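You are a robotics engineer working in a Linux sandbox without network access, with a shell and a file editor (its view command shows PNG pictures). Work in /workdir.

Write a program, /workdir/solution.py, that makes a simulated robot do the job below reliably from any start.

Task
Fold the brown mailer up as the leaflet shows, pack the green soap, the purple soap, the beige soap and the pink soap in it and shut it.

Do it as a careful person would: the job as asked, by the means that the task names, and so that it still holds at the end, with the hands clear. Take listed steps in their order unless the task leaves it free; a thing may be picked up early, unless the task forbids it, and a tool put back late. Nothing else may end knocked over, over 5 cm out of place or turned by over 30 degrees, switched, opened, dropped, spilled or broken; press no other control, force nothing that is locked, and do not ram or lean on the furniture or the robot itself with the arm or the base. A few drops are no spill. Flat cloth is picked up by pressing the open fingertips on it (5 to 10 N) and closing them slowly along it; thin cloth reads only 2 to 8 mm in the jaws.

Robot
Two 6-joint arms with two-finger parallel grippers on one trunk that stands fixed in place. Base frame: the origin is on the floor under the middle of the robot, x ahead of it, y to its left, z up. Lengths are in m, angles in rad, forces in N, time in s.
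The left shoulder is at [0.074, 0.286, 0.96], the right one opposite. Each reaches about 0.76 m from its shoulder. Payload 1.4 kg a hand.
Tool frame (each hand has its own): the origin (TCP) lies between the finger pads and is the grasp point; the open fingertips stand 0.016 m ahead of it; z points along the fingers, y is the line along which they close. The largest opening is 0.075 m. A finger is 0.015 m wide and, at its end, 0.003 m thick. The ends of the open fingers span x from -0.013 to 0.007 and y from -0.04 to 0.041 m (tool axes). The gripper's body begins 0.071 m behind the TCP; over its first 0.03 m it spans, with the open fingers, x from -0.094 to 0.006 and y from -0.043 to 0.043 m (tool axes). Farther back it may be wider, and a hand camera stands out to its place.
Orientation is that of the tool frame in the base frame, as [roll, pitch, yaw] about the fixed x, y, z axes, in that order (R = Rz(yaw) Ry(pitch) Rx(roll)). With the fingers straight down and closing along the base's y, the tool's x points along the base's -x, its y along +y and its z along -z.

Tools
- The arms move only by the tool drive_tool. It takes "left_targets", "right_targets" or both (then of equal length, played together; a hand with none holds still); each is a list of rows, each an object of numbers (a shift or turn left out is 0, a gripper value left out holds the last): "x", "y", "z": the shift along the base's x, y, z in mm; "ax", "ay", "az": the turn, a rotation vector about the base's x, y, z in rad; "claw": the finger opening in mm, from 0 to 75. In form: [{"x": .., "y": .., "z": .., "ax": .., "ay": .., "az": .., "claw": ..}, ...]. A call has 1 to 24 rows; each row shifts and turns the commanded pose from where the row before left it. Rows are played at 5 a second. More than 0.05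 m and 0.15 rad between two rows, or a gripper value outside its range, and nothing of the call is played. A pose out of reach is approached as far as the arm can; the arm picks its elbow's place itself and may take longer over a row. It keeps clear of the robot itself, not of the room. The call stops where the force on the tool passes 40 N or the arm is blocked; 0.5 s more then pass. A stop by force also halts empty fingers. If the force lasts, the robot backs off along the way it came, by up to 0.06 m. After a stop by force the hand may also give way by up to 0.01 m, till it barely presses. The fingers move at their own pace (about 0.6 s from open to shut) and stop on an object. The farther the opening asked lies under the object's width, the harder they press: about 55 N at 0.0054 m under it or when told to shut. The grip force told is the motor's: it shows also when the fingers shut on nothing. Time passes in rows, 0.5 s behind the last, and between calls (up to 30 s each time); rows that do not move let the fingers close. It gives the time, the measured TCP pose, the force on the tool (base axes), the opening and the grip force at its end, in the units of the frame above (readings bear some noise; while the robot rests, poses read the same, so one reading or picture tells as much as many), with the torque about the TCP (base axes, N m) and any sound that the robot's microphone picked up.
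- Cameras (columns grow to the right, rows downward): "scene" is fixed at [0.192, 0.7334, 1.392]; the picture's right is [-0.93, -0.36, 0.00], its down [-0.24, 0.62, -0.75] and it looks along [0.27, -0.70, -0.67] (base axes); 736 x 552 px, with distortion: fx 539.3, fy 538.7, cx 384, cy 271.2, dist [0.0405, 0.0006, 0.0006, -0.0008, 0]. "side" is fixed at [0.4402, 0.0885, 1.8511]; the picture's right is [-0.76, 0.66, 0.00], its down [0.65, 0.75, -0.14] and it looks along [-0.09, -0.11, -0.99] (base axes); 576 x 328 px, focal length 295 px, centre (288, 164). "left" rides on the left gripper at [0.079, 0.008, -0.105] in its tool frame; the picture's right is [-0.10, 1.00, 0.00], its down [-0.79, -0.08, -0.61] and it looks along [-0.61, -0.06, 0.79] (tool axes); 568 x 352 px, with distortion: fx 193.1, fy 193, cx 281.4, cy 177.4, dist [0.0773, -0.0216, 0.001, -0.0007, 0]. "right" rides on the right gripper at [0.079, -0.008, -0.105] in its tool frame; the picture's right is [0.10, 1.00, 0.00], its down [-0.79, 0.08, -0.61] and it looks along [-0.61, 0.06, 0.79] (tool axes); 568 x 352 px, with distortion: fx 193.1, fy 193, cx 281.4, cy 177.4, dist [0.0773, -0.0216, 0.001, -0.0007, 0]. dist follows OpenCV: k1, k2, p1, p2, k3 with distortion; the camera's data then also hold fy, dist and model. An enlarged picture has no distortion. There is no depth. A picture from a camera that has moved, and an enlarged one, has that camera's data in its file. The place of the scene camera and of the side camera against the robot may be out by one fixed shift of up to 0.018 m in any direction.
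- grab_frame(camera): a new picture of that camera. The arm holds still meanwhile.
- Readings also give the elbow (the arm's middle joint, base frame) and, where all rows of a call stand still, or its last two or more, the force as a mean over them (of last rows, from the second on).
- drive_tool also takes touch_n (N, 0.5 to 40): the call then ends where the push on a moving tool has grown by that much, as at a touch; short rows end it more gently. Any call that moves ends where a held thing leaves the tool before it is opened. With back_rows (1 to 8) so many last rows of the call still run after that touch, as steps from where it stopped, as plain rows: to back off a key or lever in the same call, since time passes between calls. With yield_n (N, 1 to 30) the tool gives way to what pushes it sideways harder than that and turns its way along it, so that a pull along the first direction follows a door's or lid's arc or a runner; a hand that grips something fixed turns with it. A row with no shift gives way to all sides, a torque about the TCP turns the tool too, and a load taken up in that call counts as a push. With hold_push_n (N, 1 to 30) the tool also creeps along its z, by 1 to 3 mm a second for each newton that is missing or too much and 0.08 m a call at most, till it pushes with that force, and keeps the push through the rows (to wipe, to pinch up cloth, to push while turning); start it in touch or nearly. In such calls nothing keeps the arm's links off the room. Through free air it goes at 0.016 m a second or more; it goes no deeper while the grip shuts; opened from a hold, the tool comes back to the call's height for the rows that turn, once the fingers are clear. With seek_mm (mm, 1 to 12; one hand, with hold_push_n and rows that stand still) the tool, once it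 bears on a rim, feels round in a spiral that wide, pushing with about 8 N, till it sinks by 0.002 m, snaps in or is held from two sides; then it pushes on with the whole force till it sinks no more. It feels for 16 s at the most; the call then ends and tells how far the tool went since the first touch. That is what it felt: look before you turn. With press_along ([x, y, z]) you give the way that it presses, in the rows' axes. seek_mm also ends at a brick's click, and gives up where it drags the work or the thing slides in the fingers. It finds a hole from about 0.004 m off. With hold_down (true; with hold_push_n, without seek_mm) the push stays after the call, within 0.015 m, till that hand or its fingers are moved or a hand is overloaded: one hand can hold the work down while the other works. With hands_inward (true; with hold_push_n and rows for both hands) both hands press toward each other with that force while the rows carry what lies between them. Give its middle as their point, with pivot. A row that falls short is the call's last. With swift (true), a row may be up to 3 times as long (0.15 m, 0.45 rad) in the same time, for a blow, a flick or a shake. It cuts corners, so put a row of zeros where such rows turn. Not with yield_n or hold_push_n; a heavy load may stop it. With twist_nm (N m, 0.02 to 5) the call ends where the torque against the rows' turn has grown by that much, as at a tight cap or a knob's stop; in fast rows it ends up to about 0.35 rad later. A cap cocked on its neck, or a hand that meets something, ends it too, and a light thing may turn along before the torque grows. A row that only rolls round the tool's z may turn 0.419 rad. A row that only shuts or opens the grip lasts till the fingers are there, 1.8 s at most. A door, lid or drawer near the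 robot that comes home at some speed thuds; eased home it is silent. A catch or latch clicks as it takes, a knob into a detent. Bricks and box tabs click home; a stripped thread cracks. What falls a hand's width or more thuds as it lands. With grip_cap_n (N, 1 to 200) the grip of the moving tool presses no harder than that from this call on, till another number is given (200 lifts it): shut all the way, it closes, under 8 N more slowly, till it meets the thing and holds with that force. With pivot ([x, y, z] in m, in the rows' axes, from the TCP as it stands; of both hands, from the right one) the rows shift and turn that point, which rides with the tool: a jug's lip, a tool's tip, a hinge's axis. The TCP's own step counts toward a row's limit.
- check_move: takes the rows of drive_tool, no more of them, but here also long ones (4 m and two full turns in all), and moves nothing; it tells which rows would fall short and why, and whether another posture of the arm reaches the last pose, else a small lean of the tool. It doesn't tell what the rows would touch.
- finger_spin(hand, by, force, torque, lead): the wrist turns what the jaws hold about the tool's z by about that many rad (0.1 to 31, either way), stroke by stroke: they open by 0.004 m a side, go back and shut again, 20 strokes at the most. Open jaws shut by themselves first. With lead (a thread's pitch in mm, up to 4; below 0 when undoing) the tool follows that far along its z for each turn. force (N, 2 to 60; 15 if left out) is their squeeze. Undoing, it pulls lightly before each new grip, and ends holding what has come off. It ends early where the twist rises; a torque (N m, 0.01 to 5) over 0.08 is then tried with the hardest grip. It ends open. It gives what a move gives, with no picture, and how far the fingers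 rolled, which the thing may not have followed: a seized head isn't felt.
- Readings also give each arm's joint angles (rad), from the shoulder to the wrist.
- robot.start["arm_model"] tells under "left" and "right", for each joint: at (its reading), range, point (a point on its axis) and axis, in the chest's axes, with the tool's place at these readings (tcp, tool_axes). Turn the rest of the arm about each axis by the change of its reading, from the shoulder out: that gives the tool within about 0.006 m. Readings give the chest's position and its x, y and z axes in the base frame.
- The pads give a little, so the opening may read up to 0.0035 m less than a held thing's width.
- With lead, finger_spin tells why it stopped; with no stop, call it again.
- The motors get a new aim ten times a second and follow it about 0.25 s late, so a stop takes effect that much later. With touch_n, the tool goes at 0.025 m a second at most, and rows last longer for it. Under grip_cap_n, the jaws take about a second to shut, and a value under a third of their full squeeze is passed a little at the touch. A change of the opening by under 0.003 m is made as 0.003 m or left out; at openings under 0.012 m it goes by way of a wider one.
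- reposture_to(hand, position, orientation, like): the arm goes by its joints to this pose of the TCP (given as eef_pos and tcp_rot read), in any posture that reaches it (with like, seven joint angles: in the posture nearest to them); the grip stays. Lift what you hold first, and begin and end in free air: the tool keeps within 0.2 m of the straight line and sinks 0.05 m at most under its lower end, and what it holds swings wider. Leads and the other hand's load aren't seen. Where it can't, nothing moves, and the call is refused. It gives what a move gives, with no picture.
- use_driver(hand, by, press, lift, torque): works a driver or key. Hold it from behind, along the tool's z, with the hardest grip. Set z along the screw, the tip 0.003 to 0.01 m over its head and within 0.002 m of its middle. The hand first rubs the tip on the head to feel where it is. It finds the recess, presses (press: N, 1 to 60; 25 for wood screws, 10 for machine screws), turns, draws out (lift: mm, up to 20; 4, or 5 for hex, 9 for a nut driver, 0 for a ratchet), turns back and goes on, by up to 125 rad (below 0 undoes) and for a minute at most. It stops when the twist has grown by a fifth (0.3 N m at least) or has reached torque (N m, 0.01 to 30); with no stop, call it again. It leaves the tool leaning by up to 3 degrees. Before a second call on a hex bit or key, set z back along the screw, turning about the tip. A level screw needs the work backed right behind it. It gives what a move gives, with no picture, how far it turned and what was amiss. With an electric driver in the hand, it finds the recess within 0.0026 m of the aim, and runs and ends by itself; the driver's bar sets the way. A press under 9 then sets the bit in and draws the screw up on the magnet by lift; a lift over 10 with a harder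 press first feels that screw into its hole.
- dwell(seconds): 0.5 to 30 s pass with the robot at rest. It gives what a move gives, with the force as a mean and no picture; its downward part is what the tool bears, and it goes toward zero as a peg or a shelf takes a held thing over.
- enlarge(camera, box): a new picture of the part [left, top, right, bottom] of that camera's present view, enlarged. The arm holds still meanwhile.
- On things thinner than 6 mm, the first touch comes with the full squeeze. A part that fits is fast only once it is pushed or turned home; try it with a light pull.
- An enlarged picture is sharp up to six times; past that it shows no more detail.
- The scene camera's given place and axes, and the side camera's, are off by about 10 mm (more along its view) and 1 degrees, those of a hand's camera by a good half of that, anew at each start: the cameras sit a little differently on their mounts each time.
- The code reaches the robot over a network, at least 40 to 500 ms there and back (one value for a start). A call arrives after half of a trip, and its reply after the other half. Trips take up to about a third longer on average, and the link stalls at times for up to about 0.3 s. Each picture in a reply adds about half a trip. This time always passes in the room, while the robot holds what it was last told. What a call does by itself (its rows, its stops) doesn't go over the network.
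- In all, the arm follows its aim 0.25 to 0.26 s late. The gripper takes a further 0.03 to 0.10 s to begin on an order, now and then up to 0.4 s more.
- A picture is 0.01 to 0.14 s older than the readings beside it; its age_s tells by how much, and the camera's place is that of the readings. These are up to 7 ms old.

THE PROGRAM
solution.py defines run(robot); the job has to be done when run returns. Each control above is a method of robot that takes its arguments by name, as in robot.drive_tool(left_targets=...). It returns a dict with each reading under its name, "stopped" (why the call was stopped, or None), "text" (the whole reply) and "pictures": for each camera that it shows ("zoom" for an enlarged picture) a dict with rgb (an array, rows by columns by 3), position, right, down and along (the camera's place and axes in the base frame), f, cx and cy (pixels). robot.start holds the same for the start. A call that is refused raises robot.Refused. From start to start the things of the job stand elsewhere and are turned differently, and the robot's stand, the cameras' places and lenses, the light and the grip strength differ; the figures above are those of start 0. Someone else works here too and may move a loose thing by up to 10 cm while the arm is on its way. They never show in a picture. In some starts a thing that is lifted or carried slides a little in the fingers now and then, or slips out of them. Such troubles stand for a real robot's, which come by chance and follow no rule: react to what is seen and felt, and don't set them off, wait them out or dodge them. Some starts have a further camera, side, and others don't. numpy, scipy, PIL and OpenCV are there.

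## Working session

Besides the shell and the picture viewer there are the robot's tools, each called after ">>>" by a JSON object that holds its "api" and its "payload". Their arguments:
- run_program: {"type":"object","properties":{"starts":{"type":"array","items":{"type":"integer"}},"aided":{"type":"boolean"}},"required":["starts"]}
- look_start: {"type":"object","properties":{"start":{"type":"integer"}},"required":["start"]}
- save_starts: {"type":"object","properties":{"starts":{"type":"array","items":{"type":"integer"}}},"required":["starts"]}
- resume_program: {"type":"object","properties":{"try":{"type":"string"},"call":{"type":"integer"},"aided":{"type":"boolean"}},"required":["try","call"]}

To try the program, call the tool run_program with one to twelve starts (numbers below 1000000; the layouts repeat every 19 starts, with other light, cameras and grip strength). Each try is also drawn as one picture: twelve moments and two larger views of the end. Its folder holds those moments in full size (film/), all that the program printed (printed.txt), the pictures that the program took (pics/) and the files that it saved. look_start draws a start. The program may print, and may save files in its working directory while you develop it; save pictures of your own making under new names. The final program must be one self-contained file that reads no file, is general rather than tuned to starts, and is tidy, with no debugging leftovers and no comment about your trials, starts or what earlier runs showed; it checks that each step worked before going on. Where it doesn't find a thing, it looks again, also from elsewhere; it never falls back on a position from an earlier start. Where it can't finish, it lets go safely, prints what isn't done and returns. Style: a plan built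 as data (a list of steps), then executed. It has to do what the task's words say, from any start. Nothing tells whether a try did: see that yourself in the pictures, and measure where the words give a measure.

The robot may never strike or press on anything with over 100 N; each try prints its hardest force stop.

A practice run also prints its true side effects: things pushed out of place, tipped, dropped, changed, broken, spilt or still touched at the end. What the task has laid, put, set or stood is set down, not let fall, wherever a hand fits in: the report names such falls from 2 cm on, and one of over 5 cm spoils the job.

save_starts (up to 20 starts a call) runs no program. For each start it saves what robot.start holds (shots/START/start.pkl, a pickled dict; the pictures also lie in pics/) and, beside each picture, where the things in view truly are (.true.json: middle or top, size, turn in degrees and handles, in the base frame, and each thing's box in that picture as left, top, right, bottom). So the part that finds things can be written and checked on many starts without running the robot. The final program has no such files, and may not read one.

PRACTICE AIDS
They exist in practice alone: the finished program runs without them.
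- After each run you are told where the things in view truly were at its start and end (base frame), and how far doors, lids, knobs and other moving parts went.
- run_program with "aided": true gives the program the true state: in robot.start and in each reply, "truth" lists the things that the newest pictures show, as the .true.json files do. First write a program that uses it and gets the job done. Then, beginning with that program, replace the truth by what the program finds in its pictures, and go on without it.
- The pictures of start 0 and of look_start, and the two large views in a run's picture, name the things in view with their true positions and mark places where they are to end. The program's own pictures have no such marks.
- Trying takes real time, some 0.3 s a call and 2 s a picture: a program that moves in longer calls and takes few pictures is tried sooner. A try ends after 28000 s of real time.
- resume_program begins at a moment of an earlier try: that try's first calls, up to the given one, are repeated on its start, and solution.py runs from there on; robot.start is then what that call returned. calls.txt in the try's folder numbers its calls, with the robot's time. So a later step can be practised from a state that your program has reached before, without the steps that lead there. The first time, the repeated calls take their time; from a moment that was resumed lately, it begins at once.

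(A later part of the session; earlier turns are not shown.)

>>> {"api": "run_program", "payload": {"starts": [170,167,152,153], "aided": true}}

```text
start 170: the program ran to its end; ended at 262 s after 144 calls; force stops 0; side effects: none; picture: runs/095_start170/film.png
truly, at the start (base frame, m): brown mailer middle [0.42, 0.261, 0.741], turned -108.0 degrees; green soap middle [0.527, -0.079, 0.754], turned -14.0 degrees; brown mailer inside top [0.424, 0.26, 0.742], turned -108.0 degrees; purple soap middle [0.604, -0.092, 0.754], turned -11.0 degrees; beige soap middle [0.539, -0.008, 0.754], turned -8.0 degrees; pink soap middle [0.616, -0.021, 0.754], turned -5.0 degrees; brown mailer right front ear middle [0.31, 0.182, 0.741], turned to -0.0 degrees (shut 90.0, open 0.0); brown mailer right outer wall middle [0.385, 0.153, 0.741], turned to -0.0 degrees (shut 90.0, open 0.0); brown mailer right wall top middle [0.377, 0.125, 0.741], turned to 0.0 degrees (shut 90.0, open 0.0); brown mailer right inner wall middle [0.368, 0.098, 0.741], turned to 0.0 degrees (shut 90.0, open 0.0); brown mailer front wall middle [0.342, 0.286, 0.741], turned to 0.0 degrees (shut 90.0, open 0.0); brown mailer right back ear middle [0.464, 0.133, 0.741], turned to 0.0 degrees (shut 90.0, open 0.0); brown mailer back wall middle [0.499, 0.236, 0.741], turned to -0.0 degrees (shut 90.0, open 0.0); brown mailer left front ear middle [0.376, 0.389, 0.741], turned to -0.0 degrees (shut 90.0, open 0.0); brown mailer left outer wall middle [0.455, 0.369, 0.741], turned to -0.0 degrees (shut 90.0, open 0.0); brown mailer right lid wing middle [0.548, 0.119, 0.741], turned to 0.0 degrees (shut 90.0, open 0.0)
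truly, at the end (base frame, m): brown mailer middle [0.42, 0.261, 0.741], turned -108.0 degrees; green soap middle [0.512, -0.073, 0.757], turned -70.0 degrees; brown mailer inside top [0.424, 0.26, 0.742], turned -108.0 degrees; purple soap middle [0.572, -0.083, 0.754], turned -126.0 degrees; beige soap middle [0.539, -0.008, 0.754], turned -8.0 degrees; pink soap middle [0.616, -0.021, 0.754], turned -5.0 degrees; brown mailer left front ear middle [0.376, 0.389, 0.741], turned to -0.0 degrees (shut 90.0, open 0.0); brown mailer left inner wall middle [0.472, 0.424, 0.741], turned to 0.0 degrees (shut 90.0, open 0.0); brown mailer left wall top middle [0.464, 0.397, 0.741], turned to 0.0 degrees (shut 90.0, open 0.0); brown mailer left outer wall middle [0.455, 0.369, 0.741], turned to -0.0 degrees (shut 90.0, open 0.0); brown mailer front wall middle [0.342, 0.286, 0.741], turned to 0.0 degrees (shut 90.0, open 0.0); brown mailer left back ear middle [0.531, 0.34, 0.741], turned to 0.0 degrees (shut 90.0, open 0.0); brown mailer back wall middle [0.499, 0.236, 0.741], turned to -0.0 degrees (shut 90.0, open 0.0); brown mailer right outer wall middle [0.385, 0.153, 0.741], turned to -0.0 degrees (shut 90.0, open 0.0); brown mailer left lid wing middle [0.607, 0.302, 0.741], turned to 0.0 degrees (shut 90.0, open 0.0); brown mailer lid middle [0.576, 0.211, 0.741], turned to -0.0 degrees (shut 90.0, open 0.0)
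truly, parts that move: brown mailer right front ear turns from 90 (shut) to 0 (open) degrees: -0 at the start, -0 to -0 on the way, -0 at the end; brown mailer right outer wall turns from 90 (shut) to 0 (open) degrees: -0 at the start, -0 to -0 on the way, -0 at the end; brown mailer right wall top turns from 90 (shut) to 0 (open) degrees: 0 at the start, 0 to 0 on the way, 0 at the end; brown mailer right inner wall turns from 90 (shut) to 0 (open) degrees: 0 at the start, 0 to 0 on the way, 0 at the end; brown mailer front wall turns from 90 (shut) to 0 (open) degrees: 0 at the start, 0 to 0 on the way, 0 at the end; brown mailer right back ear turns from 90 (shut) to 0 (open) degrees: 0 at the start, 0 to 0 on the way, 0 at the end; brown mailer back wall turns from 90 (shut) to 0 (open) degrees: -0 at the start, -0 to -0 on the way, -0 at the end; brown mailer left front ear turns from 90 (shut) to 0 (open) degrees: -0 at the start, -0 to -0 on the way, -0 at the end
gr:z764 t90 E z757 t6 F | pu:z764 t90 E z754 t0 F | be:noway | pi:noway

start 167: the program ran to its end; ended at 478 s after 251 calls; force stops 0; side effects: none; picture: runs/095_start167/film.png
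truly, at the start (base frame, m): brown mailer middle [0.487, 0.257, 0.741], turned -115.0 degrees; green soap middle [0.554, -0.214, 0.754], turned 86.0 degrees; brown mailer inside top [0.491, 0.255, 0.742], turned -115.0 degrees; purple soap middle [0.552, -0.136, 0.754], turned 89.0 degrees; beige soap middle [0.482, -0.215, 0.754], turned 92.0 degrees; pink soap middle [0.48, -0.137, 0.754], turned 95.0 degrees; brown mailer right front ear middle [0.368, 0.192, 0.741], turned to -0.0 degrees (shut 90.0, open 0.0); brown mailer right inner wall middle [0.416, 0.101, 0.741], turned to 0.0 degrees (shut 90.0, open 0.0); brown mailer right wall top middle [0.428, 0.127, 0.741], turned to 0.0 degrees (shut 90.0, open 0.0); brown mailer right outer wall middle [0.44, 0.154, 0.741], turned to -0.0 degrees (shut 90.0, open 0.0); brown mailer front wall middle [0.413, 0.291, 0.741], turned to 0.0 degrees (shut 90.0, open 0.0); brown mailer right back ear middle [0.516, 0.124, 0.741], turned to 0.0 degrees (shut 90.0, open 0.0); brown mailer back wall middle [0.563, 0.223, 0.741], turned to -0.0 degrees (shut 90.0, open 0.0); brown mailer right lid wing middle [0.598, 0.101, 0.741], turned to 0.0 degrees (shut 90.0, open 0.0); brown mailer left front ear middle [0.459, 0.39, 0.741], turned to -0.0 degrees (shut 90.0, open 0.0); brown mailer left outer wall middle [0.535, 0.36, 0.741], turned to -0.0 degrees (shut 90.0, open 0.0)
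truly, at the end (base frame, m): brown mailer middle [0.487, 0.257, 0.741], turned -115.0 degrees; green soap middle [0.549, -0.214, 0.754], turned 70.0 degrees; brown mailer inside top [0.491, 0.255, 0.742], turned -115.0 degrees; purple soap middle [0.549, -0.123, 0.757], turned 64.0 degrees; beige soap middle [0.48, -0.212, 0.754], turned 71.0 degrees; pink soap middle [0.474, -0.14, 0.754], turned 44.0 degrees; brown mailer left front ear middle [0.459, 0.39, 0.741], turned to -0.0 degrees (shut 90.0, open 0.0); brown mailer front wall middle [0.413, 0.291, 0.741], turned to 0.0 degrees (shut 90.0, open 0.0); brown mailer left wall top middle [0.547, 0.387, 0.741], turned to 0.0 degrees (shut 90.0, open 0.0); brown mailer left outer wall middle [0.535, 0.36, 0.741], turned to -0.0 degrees (shut 90.0, open 0.0); brown mailer left inner wall middle [0.559, 0.413, 0.741], turned to 0.0 degrees (shut 90.0, open 0.0); brown mailer right front ear middle [0.368, 0.192, 0.741], turned to -0.0 degrees (shut 90.0, open 0.0); brown mailer left back ear middle [0.606, 0.322, 0.741], turned to 0.0 degrees (shut 90.0, open 0.0); brown mailer right outer wall middle [0.44, 0.154, 0.741], turned to -0.0 degrees (shut 90.0, open 0.0); brown mailer back wall middle [0.563, 0.223, 0.741], turned to -0.0 degrees (shut 90.0, open 0.0); green soap tray middle [0.517, -0.175, 0.745], turned 91.0 degrees
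truly, parts that move: brown mailer right front ear turns from 90 (shut) to 0 (open) degrees: -0 at the start, -0 to -0 on the way, -0 at the end; brown mailer right inner wall turns from 90 (shut) to 0 (open) degrees: 0 at the start, 0 to 0 on the way, 0 at the end; brown mailer right wall top turns from 90 (shut) to 0 (open) degrees: 0 at the start, 0 to 0 on the way, 0 at the end; brown mailer right outer wall turns from 90 (shut) to 0 (open) degrees: -0 at the start, -0 to -0 on the way, -0 at the end; brown mailer front wall turns from 90 (shut) to 0 (open) degrees: 0 at the start, 0 to 0 on the way, 0 at the end; brown mailer right back ear turns from 90 (shut) to 0 (open) degrees: 0 at the start, 0 to 0 on the way, 0 at the end; brown mailer back wall turns from 90 (shut) to 0 (open) degrees: -0 at the start, -0 to -0 on the way, -0 at the end; brown mailer right lid wing turns from 90 (shut) to 0 (open) degrees: 0 at the start, 0 to 0 on the way, 0 at the end
gr:z764 t90 E z754 t0 F | pu:z764 t90 E z757 t6 F | be:z764 t90 E z754 t0 F | pi:z764 t90 E z754 t0 F

start 152: the program ran to its end; ended at 528 s after 256 calls; force stops 0; side effects: none; picture: runs/095_start152/film.png
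truly, at the start (base frame, m): brown mailer middle [0.339, 0.204, 0.741], turned -64.0 degrees; green soap middle [0.52, -0.24, 0.754], turned 100.0 degrees; brown mailer inside top [0.342, 0.206, 0.742], turned -64.0 degrees; purple soap middle [0.5, -0.164, 0.754], turned 103.0 degrees; beige soap middle [0.45, -0.258, 0.754], turned 106.0 degrees; pink soap middle [0.43, -0.182, 0.754], turned 109.0 degrees; brown mailer right front ear middle [0.314, 0.071, 0.741], turned to -0.0 degrees (shut 90.0, open 0.0); brown mailer front wall middle [0.265, 0.168, 0.741], turned to 0.0 degrees (shut 90.0, open 0.0); brown mailer right outer wall middle [0.388, 0.102, 0.741], turned to -0.0 degrees (shut 90.0, open 0.0); brown mailer right wall top middle [0.401, 0.076, 0.741], turned to 0.0 degrees (shut 90.0, open 0.0); brown mailer right inner wall middle [0.414, 0.05, 0.741], turned to 0.0 degrees (shut 90.0, open 0.0); brown mailer right back ear middle [0.459, 0.142, 0.741], turned to 0.0 degrees (shut 90.0, open 0.0); brown mailer back wall middle [0.413, 0.24, 0.741], turned to -0.0 degrees (shut 90.0, open 0.0); brown mailer left front ear middle [0.218, 0.266, 0.741], turned to -0.0 degrees (shut 90.0, open 0.0); brown mailer left outer wall middle [0.289, 0.306, 0.741], turned to -0.0 degrees (shut 90.0, open 0.0); brown mailer left wall top middle [0.276, 0.332, 0.741], turned to 0.0 degrees (shut 90.0, open 0.0)
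truly, at the end (base frame, m): brown mailer middle [0.339, 0.204, 0.741], turned -64.0 degrees; green soap middle [0.512, -0.24, 0.754], turned 67.0 degrees; brown mailer inside top [0.342, 0.206, 0.742], turned -64.0 degrees; purple soap middle [0.494, -0.149, 0.757], turned 30.0 degrees; beige soap middle [0.44, -0.258, 0.757], turned 49.0 degrees; pink soap middle [0.437, -0.202, 0.754], turned -162.0 degrees; brown mailer left inner wall middle [0.264, 0.358, 0.741], turned to 0.0 degrees (shut 90.0, open 0.0); brown mailer left back ear middle [0.364, 0.337, 0.741], turned to 0.0 degrees (shut 90.0, open 0.0); brown mailer left wall top middle [0.276, 0.332, 0.741], turned to 0.0 degrees (shut 90.0, open 0.0); brown mailer left lid wing middle [0.445, 0.363, 0.741], turned to 0.0 degrees (shut 90.0, open 0.0); brown mailer left outer wall middle [0.289, 0.306, 0.741], turned to -0.0 degrees (shut 90.0, open 0.0); brown mailer left front ear middle [0.218, 0.266, 0.741], turned to -0.0 degrees (shut 90.0, open 0.0); brown mailer back wall middle [0.413, 0.24, 0.741], turned to -0.0 degrees (shut 90.0, open 0.0); brown mailer lid middle [0.486, 0.276, 0.741], turned to -0.0 degrees (shut 90.0, open 0.0); brown mailer tuck flap middle [0.556, 0.31, 0.741], turned to -0.0 degrees (shut 90.0, open 0.0); green soap tray middle [0.475, -0.211, 0.745], turned 105.0 degrees
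truly, parts that move: brown mailer right front ear turns from 90 (shut) to 0 (open) degrees: -0 at the start, -0 to -0 on the way, -0 at the end; brown mailer front wall turns from 90 (shut) to 0 (open) degrees: 0 at the start, 0 to 0 on the way, 0 at the end; brown mailer right outer wall turns from 90 (shut) to 0 (open) degrees: -0 at the start, -0 to -0 on the way, -0 at the end; brown mailer right wall top turns from 90 (shut) to 0 (open) degrees: 0 at the start, 0 to 0 on the way, 0 at the end; brown mailer right inner wall turns from 90 (shut) to 0 (open) degrees: 0 at the start, 0 to 0 on the way, 0 at the end; brown mailer right back ear turns from 90 (shut) to 0 (open) degrees: 0 at the start, 0 to 0 on the way, 0 at the end; brown mailer back wall turns from 90 (shut) to 0 (open) degrees: -0 at the start, -0 to -0 on the way, -0 at the end; brown mailer left front ear turns from 90 (shut) to 0 (open) degrees: -0 at the start, -0 to -0 on the way, -0 at the end
gr:z764 t90 E z754 t0 F | pu:z764 t90 E z757 t9 F | be:z764 t90 E z757 t5 F | pi:z754 t0 F

start 153: the program ran to its end; ended at 419 s after 230 calls; force stops 0; side effects: none; picture: runs/095_start153/film.png
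truly, at the start (base frame, m): brown mailer middle [0.437, 0.117, 0.741], turned -19.0 degrees; green soap middle [0.524, -0.123, 0.754], turned -177.0 degrees; brown mailer inside top [0.439, 0.121, 0.742], turned -19.0 degrees; purple soap middle [0.447, -0.132, 0.754], turned -174.0 degrees; beige soap middle [0.533, -0.194, 0.754], turned -171.0 degrees; pink soap middle [0.456, -0.204, 0.754], turned -168.0 degrees; brown mailer left front ear middle [0.308, 0.077, 0.741], turned to -0.0 degrees (shut 90.0, open 0.0); brown mailer left outer wall middle [0.33, 0.155, 0.741], turned to -0.0 degrees (shut 90.0, open 0.0); brown mailer left wall top middle [0.303, 0.165, 0.741], turned to 0.0 degrees (shut 90.0, open 0.0); brown mailer left inner wall middle [0.276, 0.174, 0.741], turned to 0.0 degrees (shut 90.0, open 0.0); brown mailer front wall middle [0.41, 0.04, 0.741], turned to 0.0 degrees (shut 90.0, open 0.0); brown mailer left back ear middle [0.362, 0.23, 0.741], turned to 0.0 degrees (shut 90.0, open 0.0); brown mailer back wall middle [0.465, 0.195, 0.741], turned to -0.0 degrees (shut 90.0, open 0.0); brown mailer left lid wing middle [0.401, 0.305, 0.741], turned to 0.0 degrees (shut 90.0, open 0.0); brown mailer right front ear middle [0.513, 0.005, 0.741], turned to -0.0 degrees (shut 90.0, open 0.0); brown mailer right outer wall middle [0.545, 0.08, 0.741], turned to -0.0 degrees (shut 90.0, open 0.0)
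truly, at the end (base frame, m): brown mailer middle [0.437, 0.117, 0.741], turned -19.0 degrees; green soap middle [0.523, -0.116, 0.754], turned 50.0 degrees; brown mailer inside top [0.439, 0.121, 0.742], turned -19.0 degrees; purple soap middle [0.442, -0.133, 0.764], turned 98.0 degrees; beige soap middle [0.53, -0.201, 0.754], turned 164.0 degrees; pink soap middle [0.444, -0.213, 0.757], turned 74.0 degrees; brown mailer left lid wing middle [0.401, 0.305, 0.741], turned to 0.0 degrees (shut 90.0, open 0.0); brown mailer tuck flap middle [0.517, 0.345, 0.741], turned to -0.0 degrees (shut 90.0, open 0.0); brown mailer left back ear middle [0.362, 0.23, 0.741], turned to 0.0 degrees (shut 90.0, open 0.0); brown mailer lid middle [0.492, 0.272, 0.741], turned to -0.0 degrees (shut 90.0, open 0.0); brown mailer back wall middle [0.465, 0.195, 0.741], turned to -0.0 degrees (shut 90.0, open 0.0); brown mailer left inner wall middle [0.276, 0.174, 0.741], turned to 0.0 degrees (shut 90.0, open 0.0); brown mailer left wall top middle [0.303, 0.165, 0.741], turned to 0.0 degrees (shut 90.0, open 0.0); brown mailer left outer wall middle [0.33, 0.155, 0.741], turned to -0.0 degrees (shut 90.0, open 0.0); brown mailer right lid wing middle [0.583, 0.241, 0.741], turned to 0.0 degrees (shut 90.0, open 0.0); green soap tray middle [0.49, -0.163, 0.745], turned -173.0 degrees
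truly, parts that move: brown mailer left front ear turns from 90 (shut) to 0 (open) degrees: -0 at the start, -0 to -0 on the way, -0 at the end; brown mailer left outer wall turns from 90 (shut) to 0 (open) degrees: -0 at the start, -0 to -0 on the way, -0 at the end; brown mailer left wall top turns from 90 (shut) to 0 (open) degrees: 0 at the start, 0 to 0 on the way, 0 at the end; brown mailer left inner wall turns from 90 (shut) to 0 (open) degrees: 0 at the start, 0 to 0 on the way, 0 at the end; brown mailer front wall turns from 90 (shut) to 0 (open) degrees: 0 at the start, 0 to 0 on the way, 0 at the end; brown mailer left back ear turns from 90 (shut) to 0 (open) degrees: 0 at the start, 0 to 0 on the way, 0 at the end; brown mailer back wall turns from 90 (shut) to 0 (open) degrees: -0 at the start, -0 to -0 on the way, -0 at the end; brown mailer left lid wing turns from 90 (shut) to 0 (open) degrees: 0 at the start, 0 to 0 on the way, 0 at the end
gr:z764 t90 E z754 t0 F | pu ! the purple soap isn't where it was | be:z764 t90 E z754 t0 F | pi:z764 t90 E z757 t9 F
```

```bash
cd /workdir && cp /tmp/final_c.py solution.py; cat /tmp/o4.txt | tail -8
```

```text
MOVED 089_start51 860 0.5 [439.2 159.4 -93.2] [489.2 109.4 -80.2] ([0.456, 0.16, 0.775], -93.0)
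MOVED 089_start51 865 0.45 [439.2 159.4 -93.2] [489.2 109.4 -79.2] ([0.456, 0.16, 0.775], -93.0)
so far 180 39 12 133 132
so far 191 41 12 142 141
so far 197 41 12 148 146
so far 204 41 12 154 152
so far 212 42 12 161 159
checked 225 poor 45 moved 12 | displaced 14 cm 171 found 169
```

```bash
cd /workdir && grep MOVED /tmp/o4.txt; grep -n "c85[0-9]\|c86[0-9] \|c87[0-9] " runs/089_start51/log.txt | head -20 | cut -c1-200; grep -n "pu \|purple" -B8 runs/095_start153/log.txt | head -40 | cut -c1-160
```

```text
MOVED 089_start51 813 0.37 [439.2 159.4 -93.2] [469so far 23 8 0 14 14
MOVED 089_start51 813 0.37 [439.2 159.4 -93.2] [469.2 109.4 -86.2] ([0.456, 0.16, 0.775], -93.0)
MOVED 089_start51 818 0.31 [439.2 159.4 -93.2] [489.2 109.4 -80.2] ([0.456, 0.16, 0.775], -93.0)
MOVED 089_start51 823 0.47 [439.2 159.4 -93.2] [489.2 109.4 -79.2] ([0.456, 0.16, 0.775], -93.0)
MOVED 089_start51 827 0.54 [439.2 159.4 -93.2] [469.2 109.4 -86.2] ([0.456, 0.16, 0.775], -93.0)
MOVED 089_start51 832 0.31 [439.2 159.4 -93.2] [489.2 109.4 -80.2] ([0.456, 0.16, 0.775], -93.0)
MOVED 089_start51 837 0.47 [439.2 159.4 -93.2] [479.2  89.4 -80.2] ([0.456, 0.16, 0.775], -93.0)
MOVED 089_start51 841 0.52 [439.2 159.4 -93.2] [469.2 109.4 -86.2] ([0.456, 0.16, 0.775], -93.0)
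MOVED 089_start51 846 0.34 [439.2 159.4 -93.2] [489.2 119.4 -80.2] ([0.456, 0.16, 0.775], -93.0)
MOVED 089_start51 851 0.46 [439.2 159.4 -93.2] [489.2 109.4 -79.2] ([0.456, 0.16, 0.775], -93.0)
MOVED 089_start51 855 0.51 [439.2 159.4 -93.2] [469.2 109.4 -86.2] ([0.456, 0.16, 0.775], -93.0)
MOVED 089_start51 860 0.5 [439.2 159.4 -93.2] [489.2 109.4 -80.2] ([0.456, 0.16, 0.775], -93.0)
MOVED 089_start51 865 0.45 [439.2 159.4 -93.2] [489.2 109.4 -79.2] ([0.456, 0.16, 0.775], -93.0)
395:  c851 survey 0.46 d0.0
397:  c855 survey 0.51 d0.0
398:  c860 survey 0.50 d0.0
399:  c865 survey 0.45 d0.0
401:== 11 s20 c865 end
14-  c81 look r 0.96 d1.4
15-gr:z764 t90 E z754 t0 F
16-  c88 look l 0.94 d0.5
17-  c88 take at[432 114 -19] l s1.8 z[ 3 -6 -7] x[-3  6 -7] 
18-  c95 . at soap miss[-0.5 -0.3 -0.1] tip[  91.  -231.1   11.7] w65.9 g0 F[ 3 -3 -6]
19-  c104 . put miss[-1.4 -0.9  2.4] tip[  92.2 -233.5   23.7] w51.5 g20 F[ 1 -1 -4]
20-  c108 look l 0.92 d0.7
21-  c114 take at[431 114 -19] r s1.5 z[ 5  2 -9] x[-8 -3 -5] 
22:pu ! the purple soap isn't where it was
```

```bash
cd /workdir && wc -l dev/*.py | tail -30 && cat dev/track.py
```

```text
   113 dev/debug.py
     3 dev/dry.py
    65 dev/e0.py
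    46 dev/e1.py
    39 dev/e2.py
    32 dev/e3.py
    24 dev/e4.py
    30 dev/e5.py
     9 dev/ed.py
    85 dev/fake.py
    20 dev/final.py
    14 dev/hist.py
   174 dev/kin.py
    16 dev/lib.py
    24 dev/maps.py
    11 dev/mont.py
    12 dev/moved.py
   243 dev/pack.py
     6 dev/pics.py
   144 dev/place.py
    90 dev/plan.py
    10 dev/plot.py
    21 dev/redo.py
    40 dev/show.py
   545 dev/skills.py
    32 dev/soapfit.py
    15 dev/soaps.py
   140 dev/table.py
   300 dev/track.py
  3176 total


# ---------------------------------------------------------------- finding the cameras, the hands and the mailer

def edge_search(image, uv, normals, reach, blur, hidden=None):
    """Along each normal, within reach pixels: where the image falls most steeply, and by how much."""
    most = np.ceil(np.max(reach)) + 1
    steps = np.arange(-most, most + 0.1, 0.5 if most < 10 else 1)
    grid = uv[:, None] + steps[:, None] * normals[:, None]
    fall = -np.gradient(sample(cv2.GaussianBlur(image, (0, 0), blur), grid), steps, axis=1) * (blur + 0.6)
    away = steps / np.reshape(reach, (-1, 1))
    fall *= np.where(np.abs(away) <= 1, 1 - 0.4 * away ** 2, 0)
    if hidden is not None:
        fall *= sample(hidden, grid) < 0.1
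    return peak(fall, steps)


def picture_normals(view, camera, points, tangents, outward):
    """The points' pixels, and there the unit normals of their edges, on the outward side."""
    uv = view.project(points, camera)
    along = view.project(points + tangents * MM, camera) - uv
    normals = unit(along[:, ::-1] * [1, -1])
    return uv, normals * np.sign((normals * (view.project(points + outward * MM, camera) - uv)).sum(1))[:, None]


def find_mount(nominal, shots):
    """The hand camera's pose in its tool frame, from the fingers' outlines in pictures at several openings."""
    z = np.r_[np.linspace(-36, 10, 24), 15]
    is_tip = np.tile(z > 14, 2)
    side, z = np.repeat([1, -1], len(z)), np.tile(z, 2)
    thickness = np.interp(z, PAD_Z, PAD_THICKNESS) * np.where(is_tip, 0.5, 1)
    mount, spread = nominal, np.array([0.005, 0.005, 0.01, 0.008, 0.008, 0.008])
    for reach in (22, 14, 8, 5, 4, 3, 3):
        seen = []
        for view, opening in shots:
            points = np.column_stack([6 + 0 * z, side * (opening / MM / 2 + thickness), z]) * MM
            slope = (np.interp(z + 1, PAD_Z, PAD_THICKNESS) - thickness) * side
            uv, normals = picture_normals(view, mount, points, np.column_stack([0 * z, slope, 1 + 0 * z]), side[:, None] * EY)
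            normals[is_tip] = unit(uv[is_tip] - view.project(points[is_tip] - [0, 0, 2 * MM], mount))
            darkness = -np.minimum(view.rgb.max(2), 2 * np.median(view.rgb[-25:, 200:360].max(2)) + 60)
            offset, strength = edge_search(darkness, uv, normals, np.where(is_tip, 2 * reach, reach), 0.7)
            good = (strength > 6) & (~is_tip | (reach < 10))
            seen.append((view, points[good], (uv + offset[:, None] * normals)[good], normals[good] * (1 + is_tip[good, None])))

        def misfit(d):
            off = [((view.project(p, nudge(nominal, d)) - uv) * n).sum(1) / (0.12 * reach) for view, p, uv, n in seen]
            return np.concatenate(off + [d / spread])
        begin = np.r_[(inv(nominal) @ mount)[:3, 3], rotvec((inv(nominal) @ mount)[:3, :3])]
        fit = least_squares(misfit, begin, loss="soft_l1" if reach > 6 else "cauchy", x_scale=0.003)
        mount = nudge(nominal, fit.x)
    return mount, np.sum(np.abs(fit.fun[:-6]) < 2.5) / len(z) / len(shots)


def tints(rgb):
    """For each pixel, how warm and how green its colour is, whatever its brightness."""
    sharp, soft = (np.log(cv2.GaussianBlur(rgb, (0, 0), blur) + 8) for blur in (0.7, 1.3))
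    return np.dstack([sharp[..., 0] - sharp[..., 2], soft @ np.float32([-0.5, 1, -0.5])])


class Sight:
    """A hand camera's picture, sorted into card, other things, and what the robot itself may hide."""

    def __init__(self, arm, view, other):
        self.arm, self.q, self.view, self.tints = arm, arm.q + arm.give(arm.q, arm.order), view, tints(view.rgb)
        self.brown = view.rgb[..., 0] - view.rgb[..., 2]
        self.hidden = np.ones_like(self.brown)
        self.hidden[3:-3, 3:-3] = 0
        own = np.vstack([shape(arm.opening).skin, arm.carried()])
        points = np.vstack([apply(arm.pose(), own[own[:, 2] > -0.095]), arm_cloud(other, other.pose()[None], other.opening)])
        local = apply(inv(self.camera()), points)
        for uv, depth in zip(view.pixels(local), local[:, 2]):
            if depth > 0.02:
                cv2.circle(self.hidden, (round(uv[0]), round(uv[1])), round(2 + 0.008 * view.focal[0] / depth), 1, -1)
        self.card_tint = self.warmest() if arm.card_tint is None else arm.card_tint
        warmer, greener = np.moveaxis(self.tints - np.float32(self.card_tint), -1, 0)
        self.card = np.clip(1.5 + warmer / 0.28, 0, 1) * (np.abs(greener) < 0.11)

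    def warmest(self):
        """The tint of the warm patches on the table, before it is known where the card lies."""
        tint, seen = from_above(self, self.tints)
        tint = tint[seen & (np.abs(MAP[..., :2] - (0.45, 0.15)) < (0.25, 0.4)).all(-1)]
        return np.median(tint[tint[:, 0] >= min(np.quantile(tint[:, 0], 0.2) + 0.33, tint[:, 0].max())], 0)

    def camera(self, errors=None):
        return self.arm.placed(self.q, errors) @ self.arm.mount

    def silhouette(self, frames, scale, camera=None):
        """The part of the picture, at this scale, that the mailer would fill."""
        local = inv(self.camera() if camera is None else camera) @ frames
        T = local[BLANK.rim_owner]
        points = turned(T[:, :3, :3], BLANK.rim) + T[:, :3, 3]
        mask = np.zeros((self.view.size[::-1] * scale).astype(int), np.uint8)
        for face in (-HALF_CARD, HALF_CARD) if scale > 1 else (0,):
            p = points + face * T[:, :3, 2]
            uv = np.round(((self.view.pixels(p) + 0.5) * scale - 0.5) * 16).astype(np.int32)
            for rim, ahead in zip(np.split(uv, BLANK.rim_ends), np.split(p[:, 2] > 0.015, BLANK.rim_ends)):
                if ahead.sum() > 2:
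                    cv2.fillPoly(mask, [rim[ahead]], 1, shift=4)
        return mask

    def gains(self, frames=None):
        """At half the scale, what it speaks for a model that it covers each pixel; card that is joined to these panels counts most."""
        _, blobs = cv2.connectedComponents((self.card > 0.5).astype(np.uint8))
        own = frames is None or np.isin(blobs, blobs[self.silhouette(frames, 1) > 0])
        gain = (self.card * (1 + 0.8 * own) - 1) * (1 - self.hidden)
        return 4 * cv2.resize(gain.astype(np.float32), None, fx=0.5, fy=0.5, interpolation=cv2.INTER_AREA)


class Tracker:
    """A Kalman filter over the errors of both arms, the mailer's place and its folds, fed with its silhouettes."""

    MAILER, PLACE, FOLDS = slice(2 * ERRORS, None), slice(2 * ERRORS, 2 * ERRORS + 3), slice(2 * ERRORS + 3, None)

    def __init__(self, arms):
        self.arms = arms
        self.state = np.r_[ERROR_MEAN, ERROR_MEAN, np.zeros(3 + len(BLANK.names))]
        self.cov = np.diag(np.r_[ERROR_SPREAD, ERROR_SPREAD, 0.03, 0.03, 0.1, np.zeros(len(BLANK.names))] ** 2)
        self.slots = {hand: np.arange(ERRORS) + i * ERRORS for i, hand in enumerate(HANDS)}
        self.last = {hand: arm.q for hand, arm in arms.items()}
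        self.locked = np.zeros(len(BLANK.names), bool)
        self.rivals = []        # other folds that the last job may have left
        self.adopt(self.state)

    def adopt(self, state):
        self.state, self.place, self.folds = state, state[self.PLACE], state[self.FOLDS]
        for hand, arm in self.arms.items():
            arm.errors = state[self.slots[hand][0]:self.slots[hand][-1] + 1]

    def box(self):
        return on_table(*self.place)

    def frames(self, folds=None):
        return BLANK.frames(self.box(), self.folds if folds is None else folds)

    def doubt(self, slid=0, creases=(), by=8 * DEG):
        """Allow for the mailer having slid and turned, and for these creases having changed."""
        spread = np.zeros(len(self.state))
        spread[self.PLACE] = slid, slid, 10 * slid
        spread[self.FOLDS][list(creases)] = by
        spread[self.FOLDS][self.locked] = 0
        self.cov = self.cov + np.diag(spread ** 2)

    def pin(self, creases, angles):
        """These creases are known to stand at these angles."""
        slots, self.folds[creases] = self.FOLDS.start + np.array(creases), angles
        self.cov[slots], self.cov[:, slots] = 0, 0

    def age(self, arm):
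        """What was left over of an arm's error fades as its posture changes."""
        kept = np.exp(-0.05 - norm(arm.q - self.last[arm.hand]) / 0.6)
        slots, self.last[arm.hand] = self.slots[arm.hand][LEFTOVER], arm.q
        self.state[slots] *= kept
        self.cov[slots] *= kept
        self.cov[:, slots] *= kept
        self.cov[slots, slots] += (1 - kept ** 2) * ERROR_SPREAD[LEFTOVER] ** 2

    def search(self, sights, swung):
        """The state in which the mailer, shifted and with its creases swung, best covers the card in the pictures.
        What is far from what was expected needs the more evidence, the surer that was."""
        expected, spread = self.state[self.MAILER].copy(), np.sqrt(np.abs(np.diag(self.cov)[self.MAILER]))
        spread = np.maximum(spread, np.r_[5 * MM, 5 * MM, np.full(len(spread) - 2, 2 * DEG)])
        seen = [(sight, sight.camera(), sight.gains(self.frames())) for sight in sights]
        wide, loose = ([], []) if swung is None else ([i for i in swung if not self.locked[i]], np.nonzero(~self.locked)[0])

        @functools.cache
        def worth(x):
            if x[3] and not LEAST_TILT < x[3] < x[3 + BACK] + LEAST_TILT:
                return -np.inf
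            frames = BLANK.frames(on_table(*x[:3]), np.array(x[3:]))
            covered = sum(gain[sight.silhouette(frames, 0.5, camera) > 0].sum() for sight, camera, gain in seen)
            return covered - 45 * np.log1p(((x - expected) / spread) ** 2).sum()

        def varied(x, i, values):
            return max((x[:i] + (value,) + x[i + 1:] for value in (x[i], *values)), key=worth)

        def polished(x, step, creases=()):
            for _ in range(4):
                begun = x
                for i in [0, 1, 2, *(3 + crease for crease in creases)]:
                    size = MM if i < 2 else 0.5 * DEG if i == 2 else DEG
                    x = varied(x, i, x[i] + step * size * np.array([-1, 1, -2, 2, -3, 3] if i < 3 else [-1, 1, -2, 2]))
                if x[:3] == begun[:3]:
                    break
            return x
        beam = sorted({polished(polished((*expected[:3], *folds), 16), 6) for folds in (expected[3:], *self.rivals)}, key=worth)
        for _ in wide[:4]:
            swings = {varied(x, 3 + i, np.arange(-36 * ("ear" in BLANK.names[i]), 170, 12) * DEG) for x in beam for i in wide} - set(beam)
            better = {polished(x, 5, wide) for x in sorted(swings, key=worth)[-4:]}
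            beam = sorted(better.union(beam), key=worth)[-3:]
        best = np.array(polished(polished(beam[-1], 3, loose), 1.5, loose))
        self.cov = self.cov + np.diag(np.r_[np.zeros(2 * ERRORS), np.minimum(np.abs(best - expected), 3 * spread)] ** 2)
        if not best[3]:
            self.pin([BASE], 0)
        return np.r_[self.state[:2 * ERRORS], best]

    def follow(self, sights):
        """Search far and wide for the mailer in its present shape; tells whether it has turned up elsewhere, and is now taken to be there."""
        seen = [(sight, sight.camera(), sight.gains()) for sight in sights]

        def covered(place):
            frames = BLANK.frames(on_table(*place), self.folds)
            return sum(gain[sight.silhouette(frames, 0.5, camera) > 0].sum() for sight, camera, gain in seen)
        best = self.place
        for steps, stride in (((6, 6, 2), (0.03, 0.03, 20 * DEG)), ((2, 2, 2), (0.01, 0.01, 7 * DEG))):
            best = max(best + (np.argwhere(np.ones(2 * np.array(steps) + 1)) - steps) * stride, key=covered)
        moved = norm((best - self.place)[:2]) > 0.04 and covered(best) > 2 * max(covered(self.place), 750)
        if moved:
            self.place[:] = best
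        return moved

    def outline(self, sight):
        """The mailer's outline as the camera should see it: pixels, normals, and how each moves with the state."""
        arm, view, camera, frames = sight.arm, sight.view, sight.camera(), self.frames()
        own = np.tile(np.nonzero(~BLANK.at_root)[0], 2)
        owner = BLANK.owner[own]
        R = frames[owner, :3, :3]
        points, along = turned(R, BLANK.points[own]) + frames[owner, :3, 3], turned(R, np.cross(BLANK.normals[own], EZ))
        aside = np.cross(along, unit(camera[:3, 3] - points)) * np.repeat([1, -1], len(own) // 2)[:, None]
        broadside, aside = norm(aside), unit(aside)
        faces = R[:, :, 2] * np.sign((R[:, :, 2] * aside).sum(1))[:, None]
        points = points + HALF_CARD * np.where((BLANK.beyond[own] < 0)[:, None], faces, aside)
        uv, normals = picture_normals(view, camera, points, along, aside)
        mask = sight.silhouette(frames, 2).astype(np.float32)
        keep = view.holds(uv) & (sample(sight.hidden, uv) < 0.1) & (broadside > 0.35)
        for beyond in (0.9, 2, 3.5):
            keep &= sample(mask, 2 * (uv + beyond * normals) + 0.5) < 0.5
        points, uv, normals, owner = points[keep], uv[keep], normals[keep], owner[keep]
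        slope = np.column_stack([((view.project(points + 1e-5 * e, camera) - uv) * normals).sum(1) / 1e-5 for e in np.eye(3)])
        lines = np.hstack([slope, np.cross(points, slope)])
        H = np.zeros((len(points), len(self.state)))
        for slot, change in zip(self.slots[arm.hand], np.eye(ERRORS) * 1e-5):
            motion = sight.camera(arm.errors + change) @ inv(camera)
            H[:, slot] = -lines @ np.r_[motion[:3, 3], rotvec(motion[:3, :3])] / 1e-5
        H[:, self.PLACE] = np.column_stack([slope[:, :2], lines @ np.r_[np.cross(self.box()[:3, 3], EZ), EZ]])
        hinges, ways = BLANK.hinges(frames)
        H[:, self.FOLDS] = lines @ np.hstack([np.cross(hinges, ways), ways]).T * BLANK.carries.T[owner]
        return uv, normals, H

    def fit(self, sights, guess):
        """Suit the state to the outlines in the pictures; gives the share of them that is found where it should be."""
        prior, prior_cov = self.state.copy(), self.cov
        self.adopt(guess)
        for most in (20, 12, 8, 5, 3, 3):
            rows = []
            for sight in sights:
                uv, normals, H = self.outline(sight)
                if len(uv):
                    reach = np.minimum(most, 3 + 3 * np.sqrt(np.abs(((H @ prior_cov) * H).sum(1))))
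                    image = sight.brown if most < 5 else 20 * sight.card
                    offset, strength = edge_search(image, uv, normals, reach, 0.7 + most / 30, sight.hidden)
                    inner, outer = (sample(sight.card, uv + (offset + k)[:, None] * normals) for k in (-1.5, 3))
                    rows.append((H, offset, reach, (strength > 2.5) & (inner > 0.3) & (outer < 0.5)))
            if not rows:
                return 0.5
            H, offset, reach, found = map(np.concatenate, zip(*rows))
            wanted, change, noise = offset + H @ (self.state - prior), self.state - prior, 0.2 + reach / 8
            for slack in (3, 2, 1, 1):
                weights = found / (1 + ((wanted - H @ change) / noise / slack) ** 2) ** 2 / (3 * noise) ** 2
                cov = np.linalg.solve(np.eye(len(prior)) + prior_cov @ (H.T * weights) @ H, prior_cov)
                change = cov @ (H.T * weights) @ wanted
            self.adopt(prior + change)
        self.cov = (cov + cov.T) / 2
        return (np.sum(found & (np.abs(wanted - H @ change) < 1.3)) + 5) / (len(found) + 10)

    def gauge(self, sights, ear):
        """A standing ear is mostly seen against other card, and has no outline there; it shows by its dark upper rim."""
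        own = (BLANK.owner == ear) & ~BLANK.at_root & (np.abs(BLANK.points[:, 1]) > 0.07)
        angles, contrast = np.arange(-12, 141, 2) * DEG, 0
        frames = np.array([self.frames(np.where(np.arange(len(self.folds)) == ear, angle, self.folds))[ear] for angle in angles])
        points = apply(frames, BLANK.points[own]).reshape(-1, 3)
        along, outward = (apply(frame(frames[:, :3, :3]), ways).reshape(-1, 3) for ways in (np.cross(BLANK.normals[own], EZ), BLANK.normals[own]))
        for sight in sights:
            light = np.log(cv2.GaussianBlur(sight.view.rgb.mean(2), (0, 0), 0.8) + 8)
            uv, normals = picture_normals(sight.view, sight.camera(), points, along, outward)
            rise = np.clip((sample(light, uv + 2.5 * normals) - sample(light, uv - 0.5 * normals)) / 0.2, -1, 1)
            contrast += (rise * (sample(sight.hidden, uv) < 0.1)).reshape(len(angles), -1).mean(1)
        best = angles[contrast.argmax()]
        if contrast.max() > max(0.75, 1.4 * contrast[np.abs(angles - best) > 15 * DEG].max()):
            self.folds[ear] = best

    def update(self, sights, swung=None, least=0.7):
        """Take in pictures, after these creases may have swung; tells whether the mailer was made out in them."""
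        for sight in sights:
            self.age(sight.arm)
        state, cov = self.state.copy(), self.cov
        self.share = self.fit(sights, self.search(sights, swung))
        if self.share < least:
            self.adopt(state)
            self.cov = cov
            return False
        if self.folds[BASE] <= LEAST_TILT:
            self.pin([BASE], 0)
        for side in SIDES if swung is not None and self.folds[FRONT] > 60 * DEG else ():
            if self.folds[BLANK.index[f"{side} outer wall"]] < 25 * DEG:
                self.gauge(sights, BLANK.index[f"{side} front ear"])
        for sight in sights:
            inside = cv2.erode(sight.silhouette(self.frames(), 1), np.ones((5, 5))) > sight.hidden
            if sight.arm.card_tint is None and inside.sum() > 500:
                sight.arm.card_tint = np.median(sight.tints[inside], 0)
        return True
```

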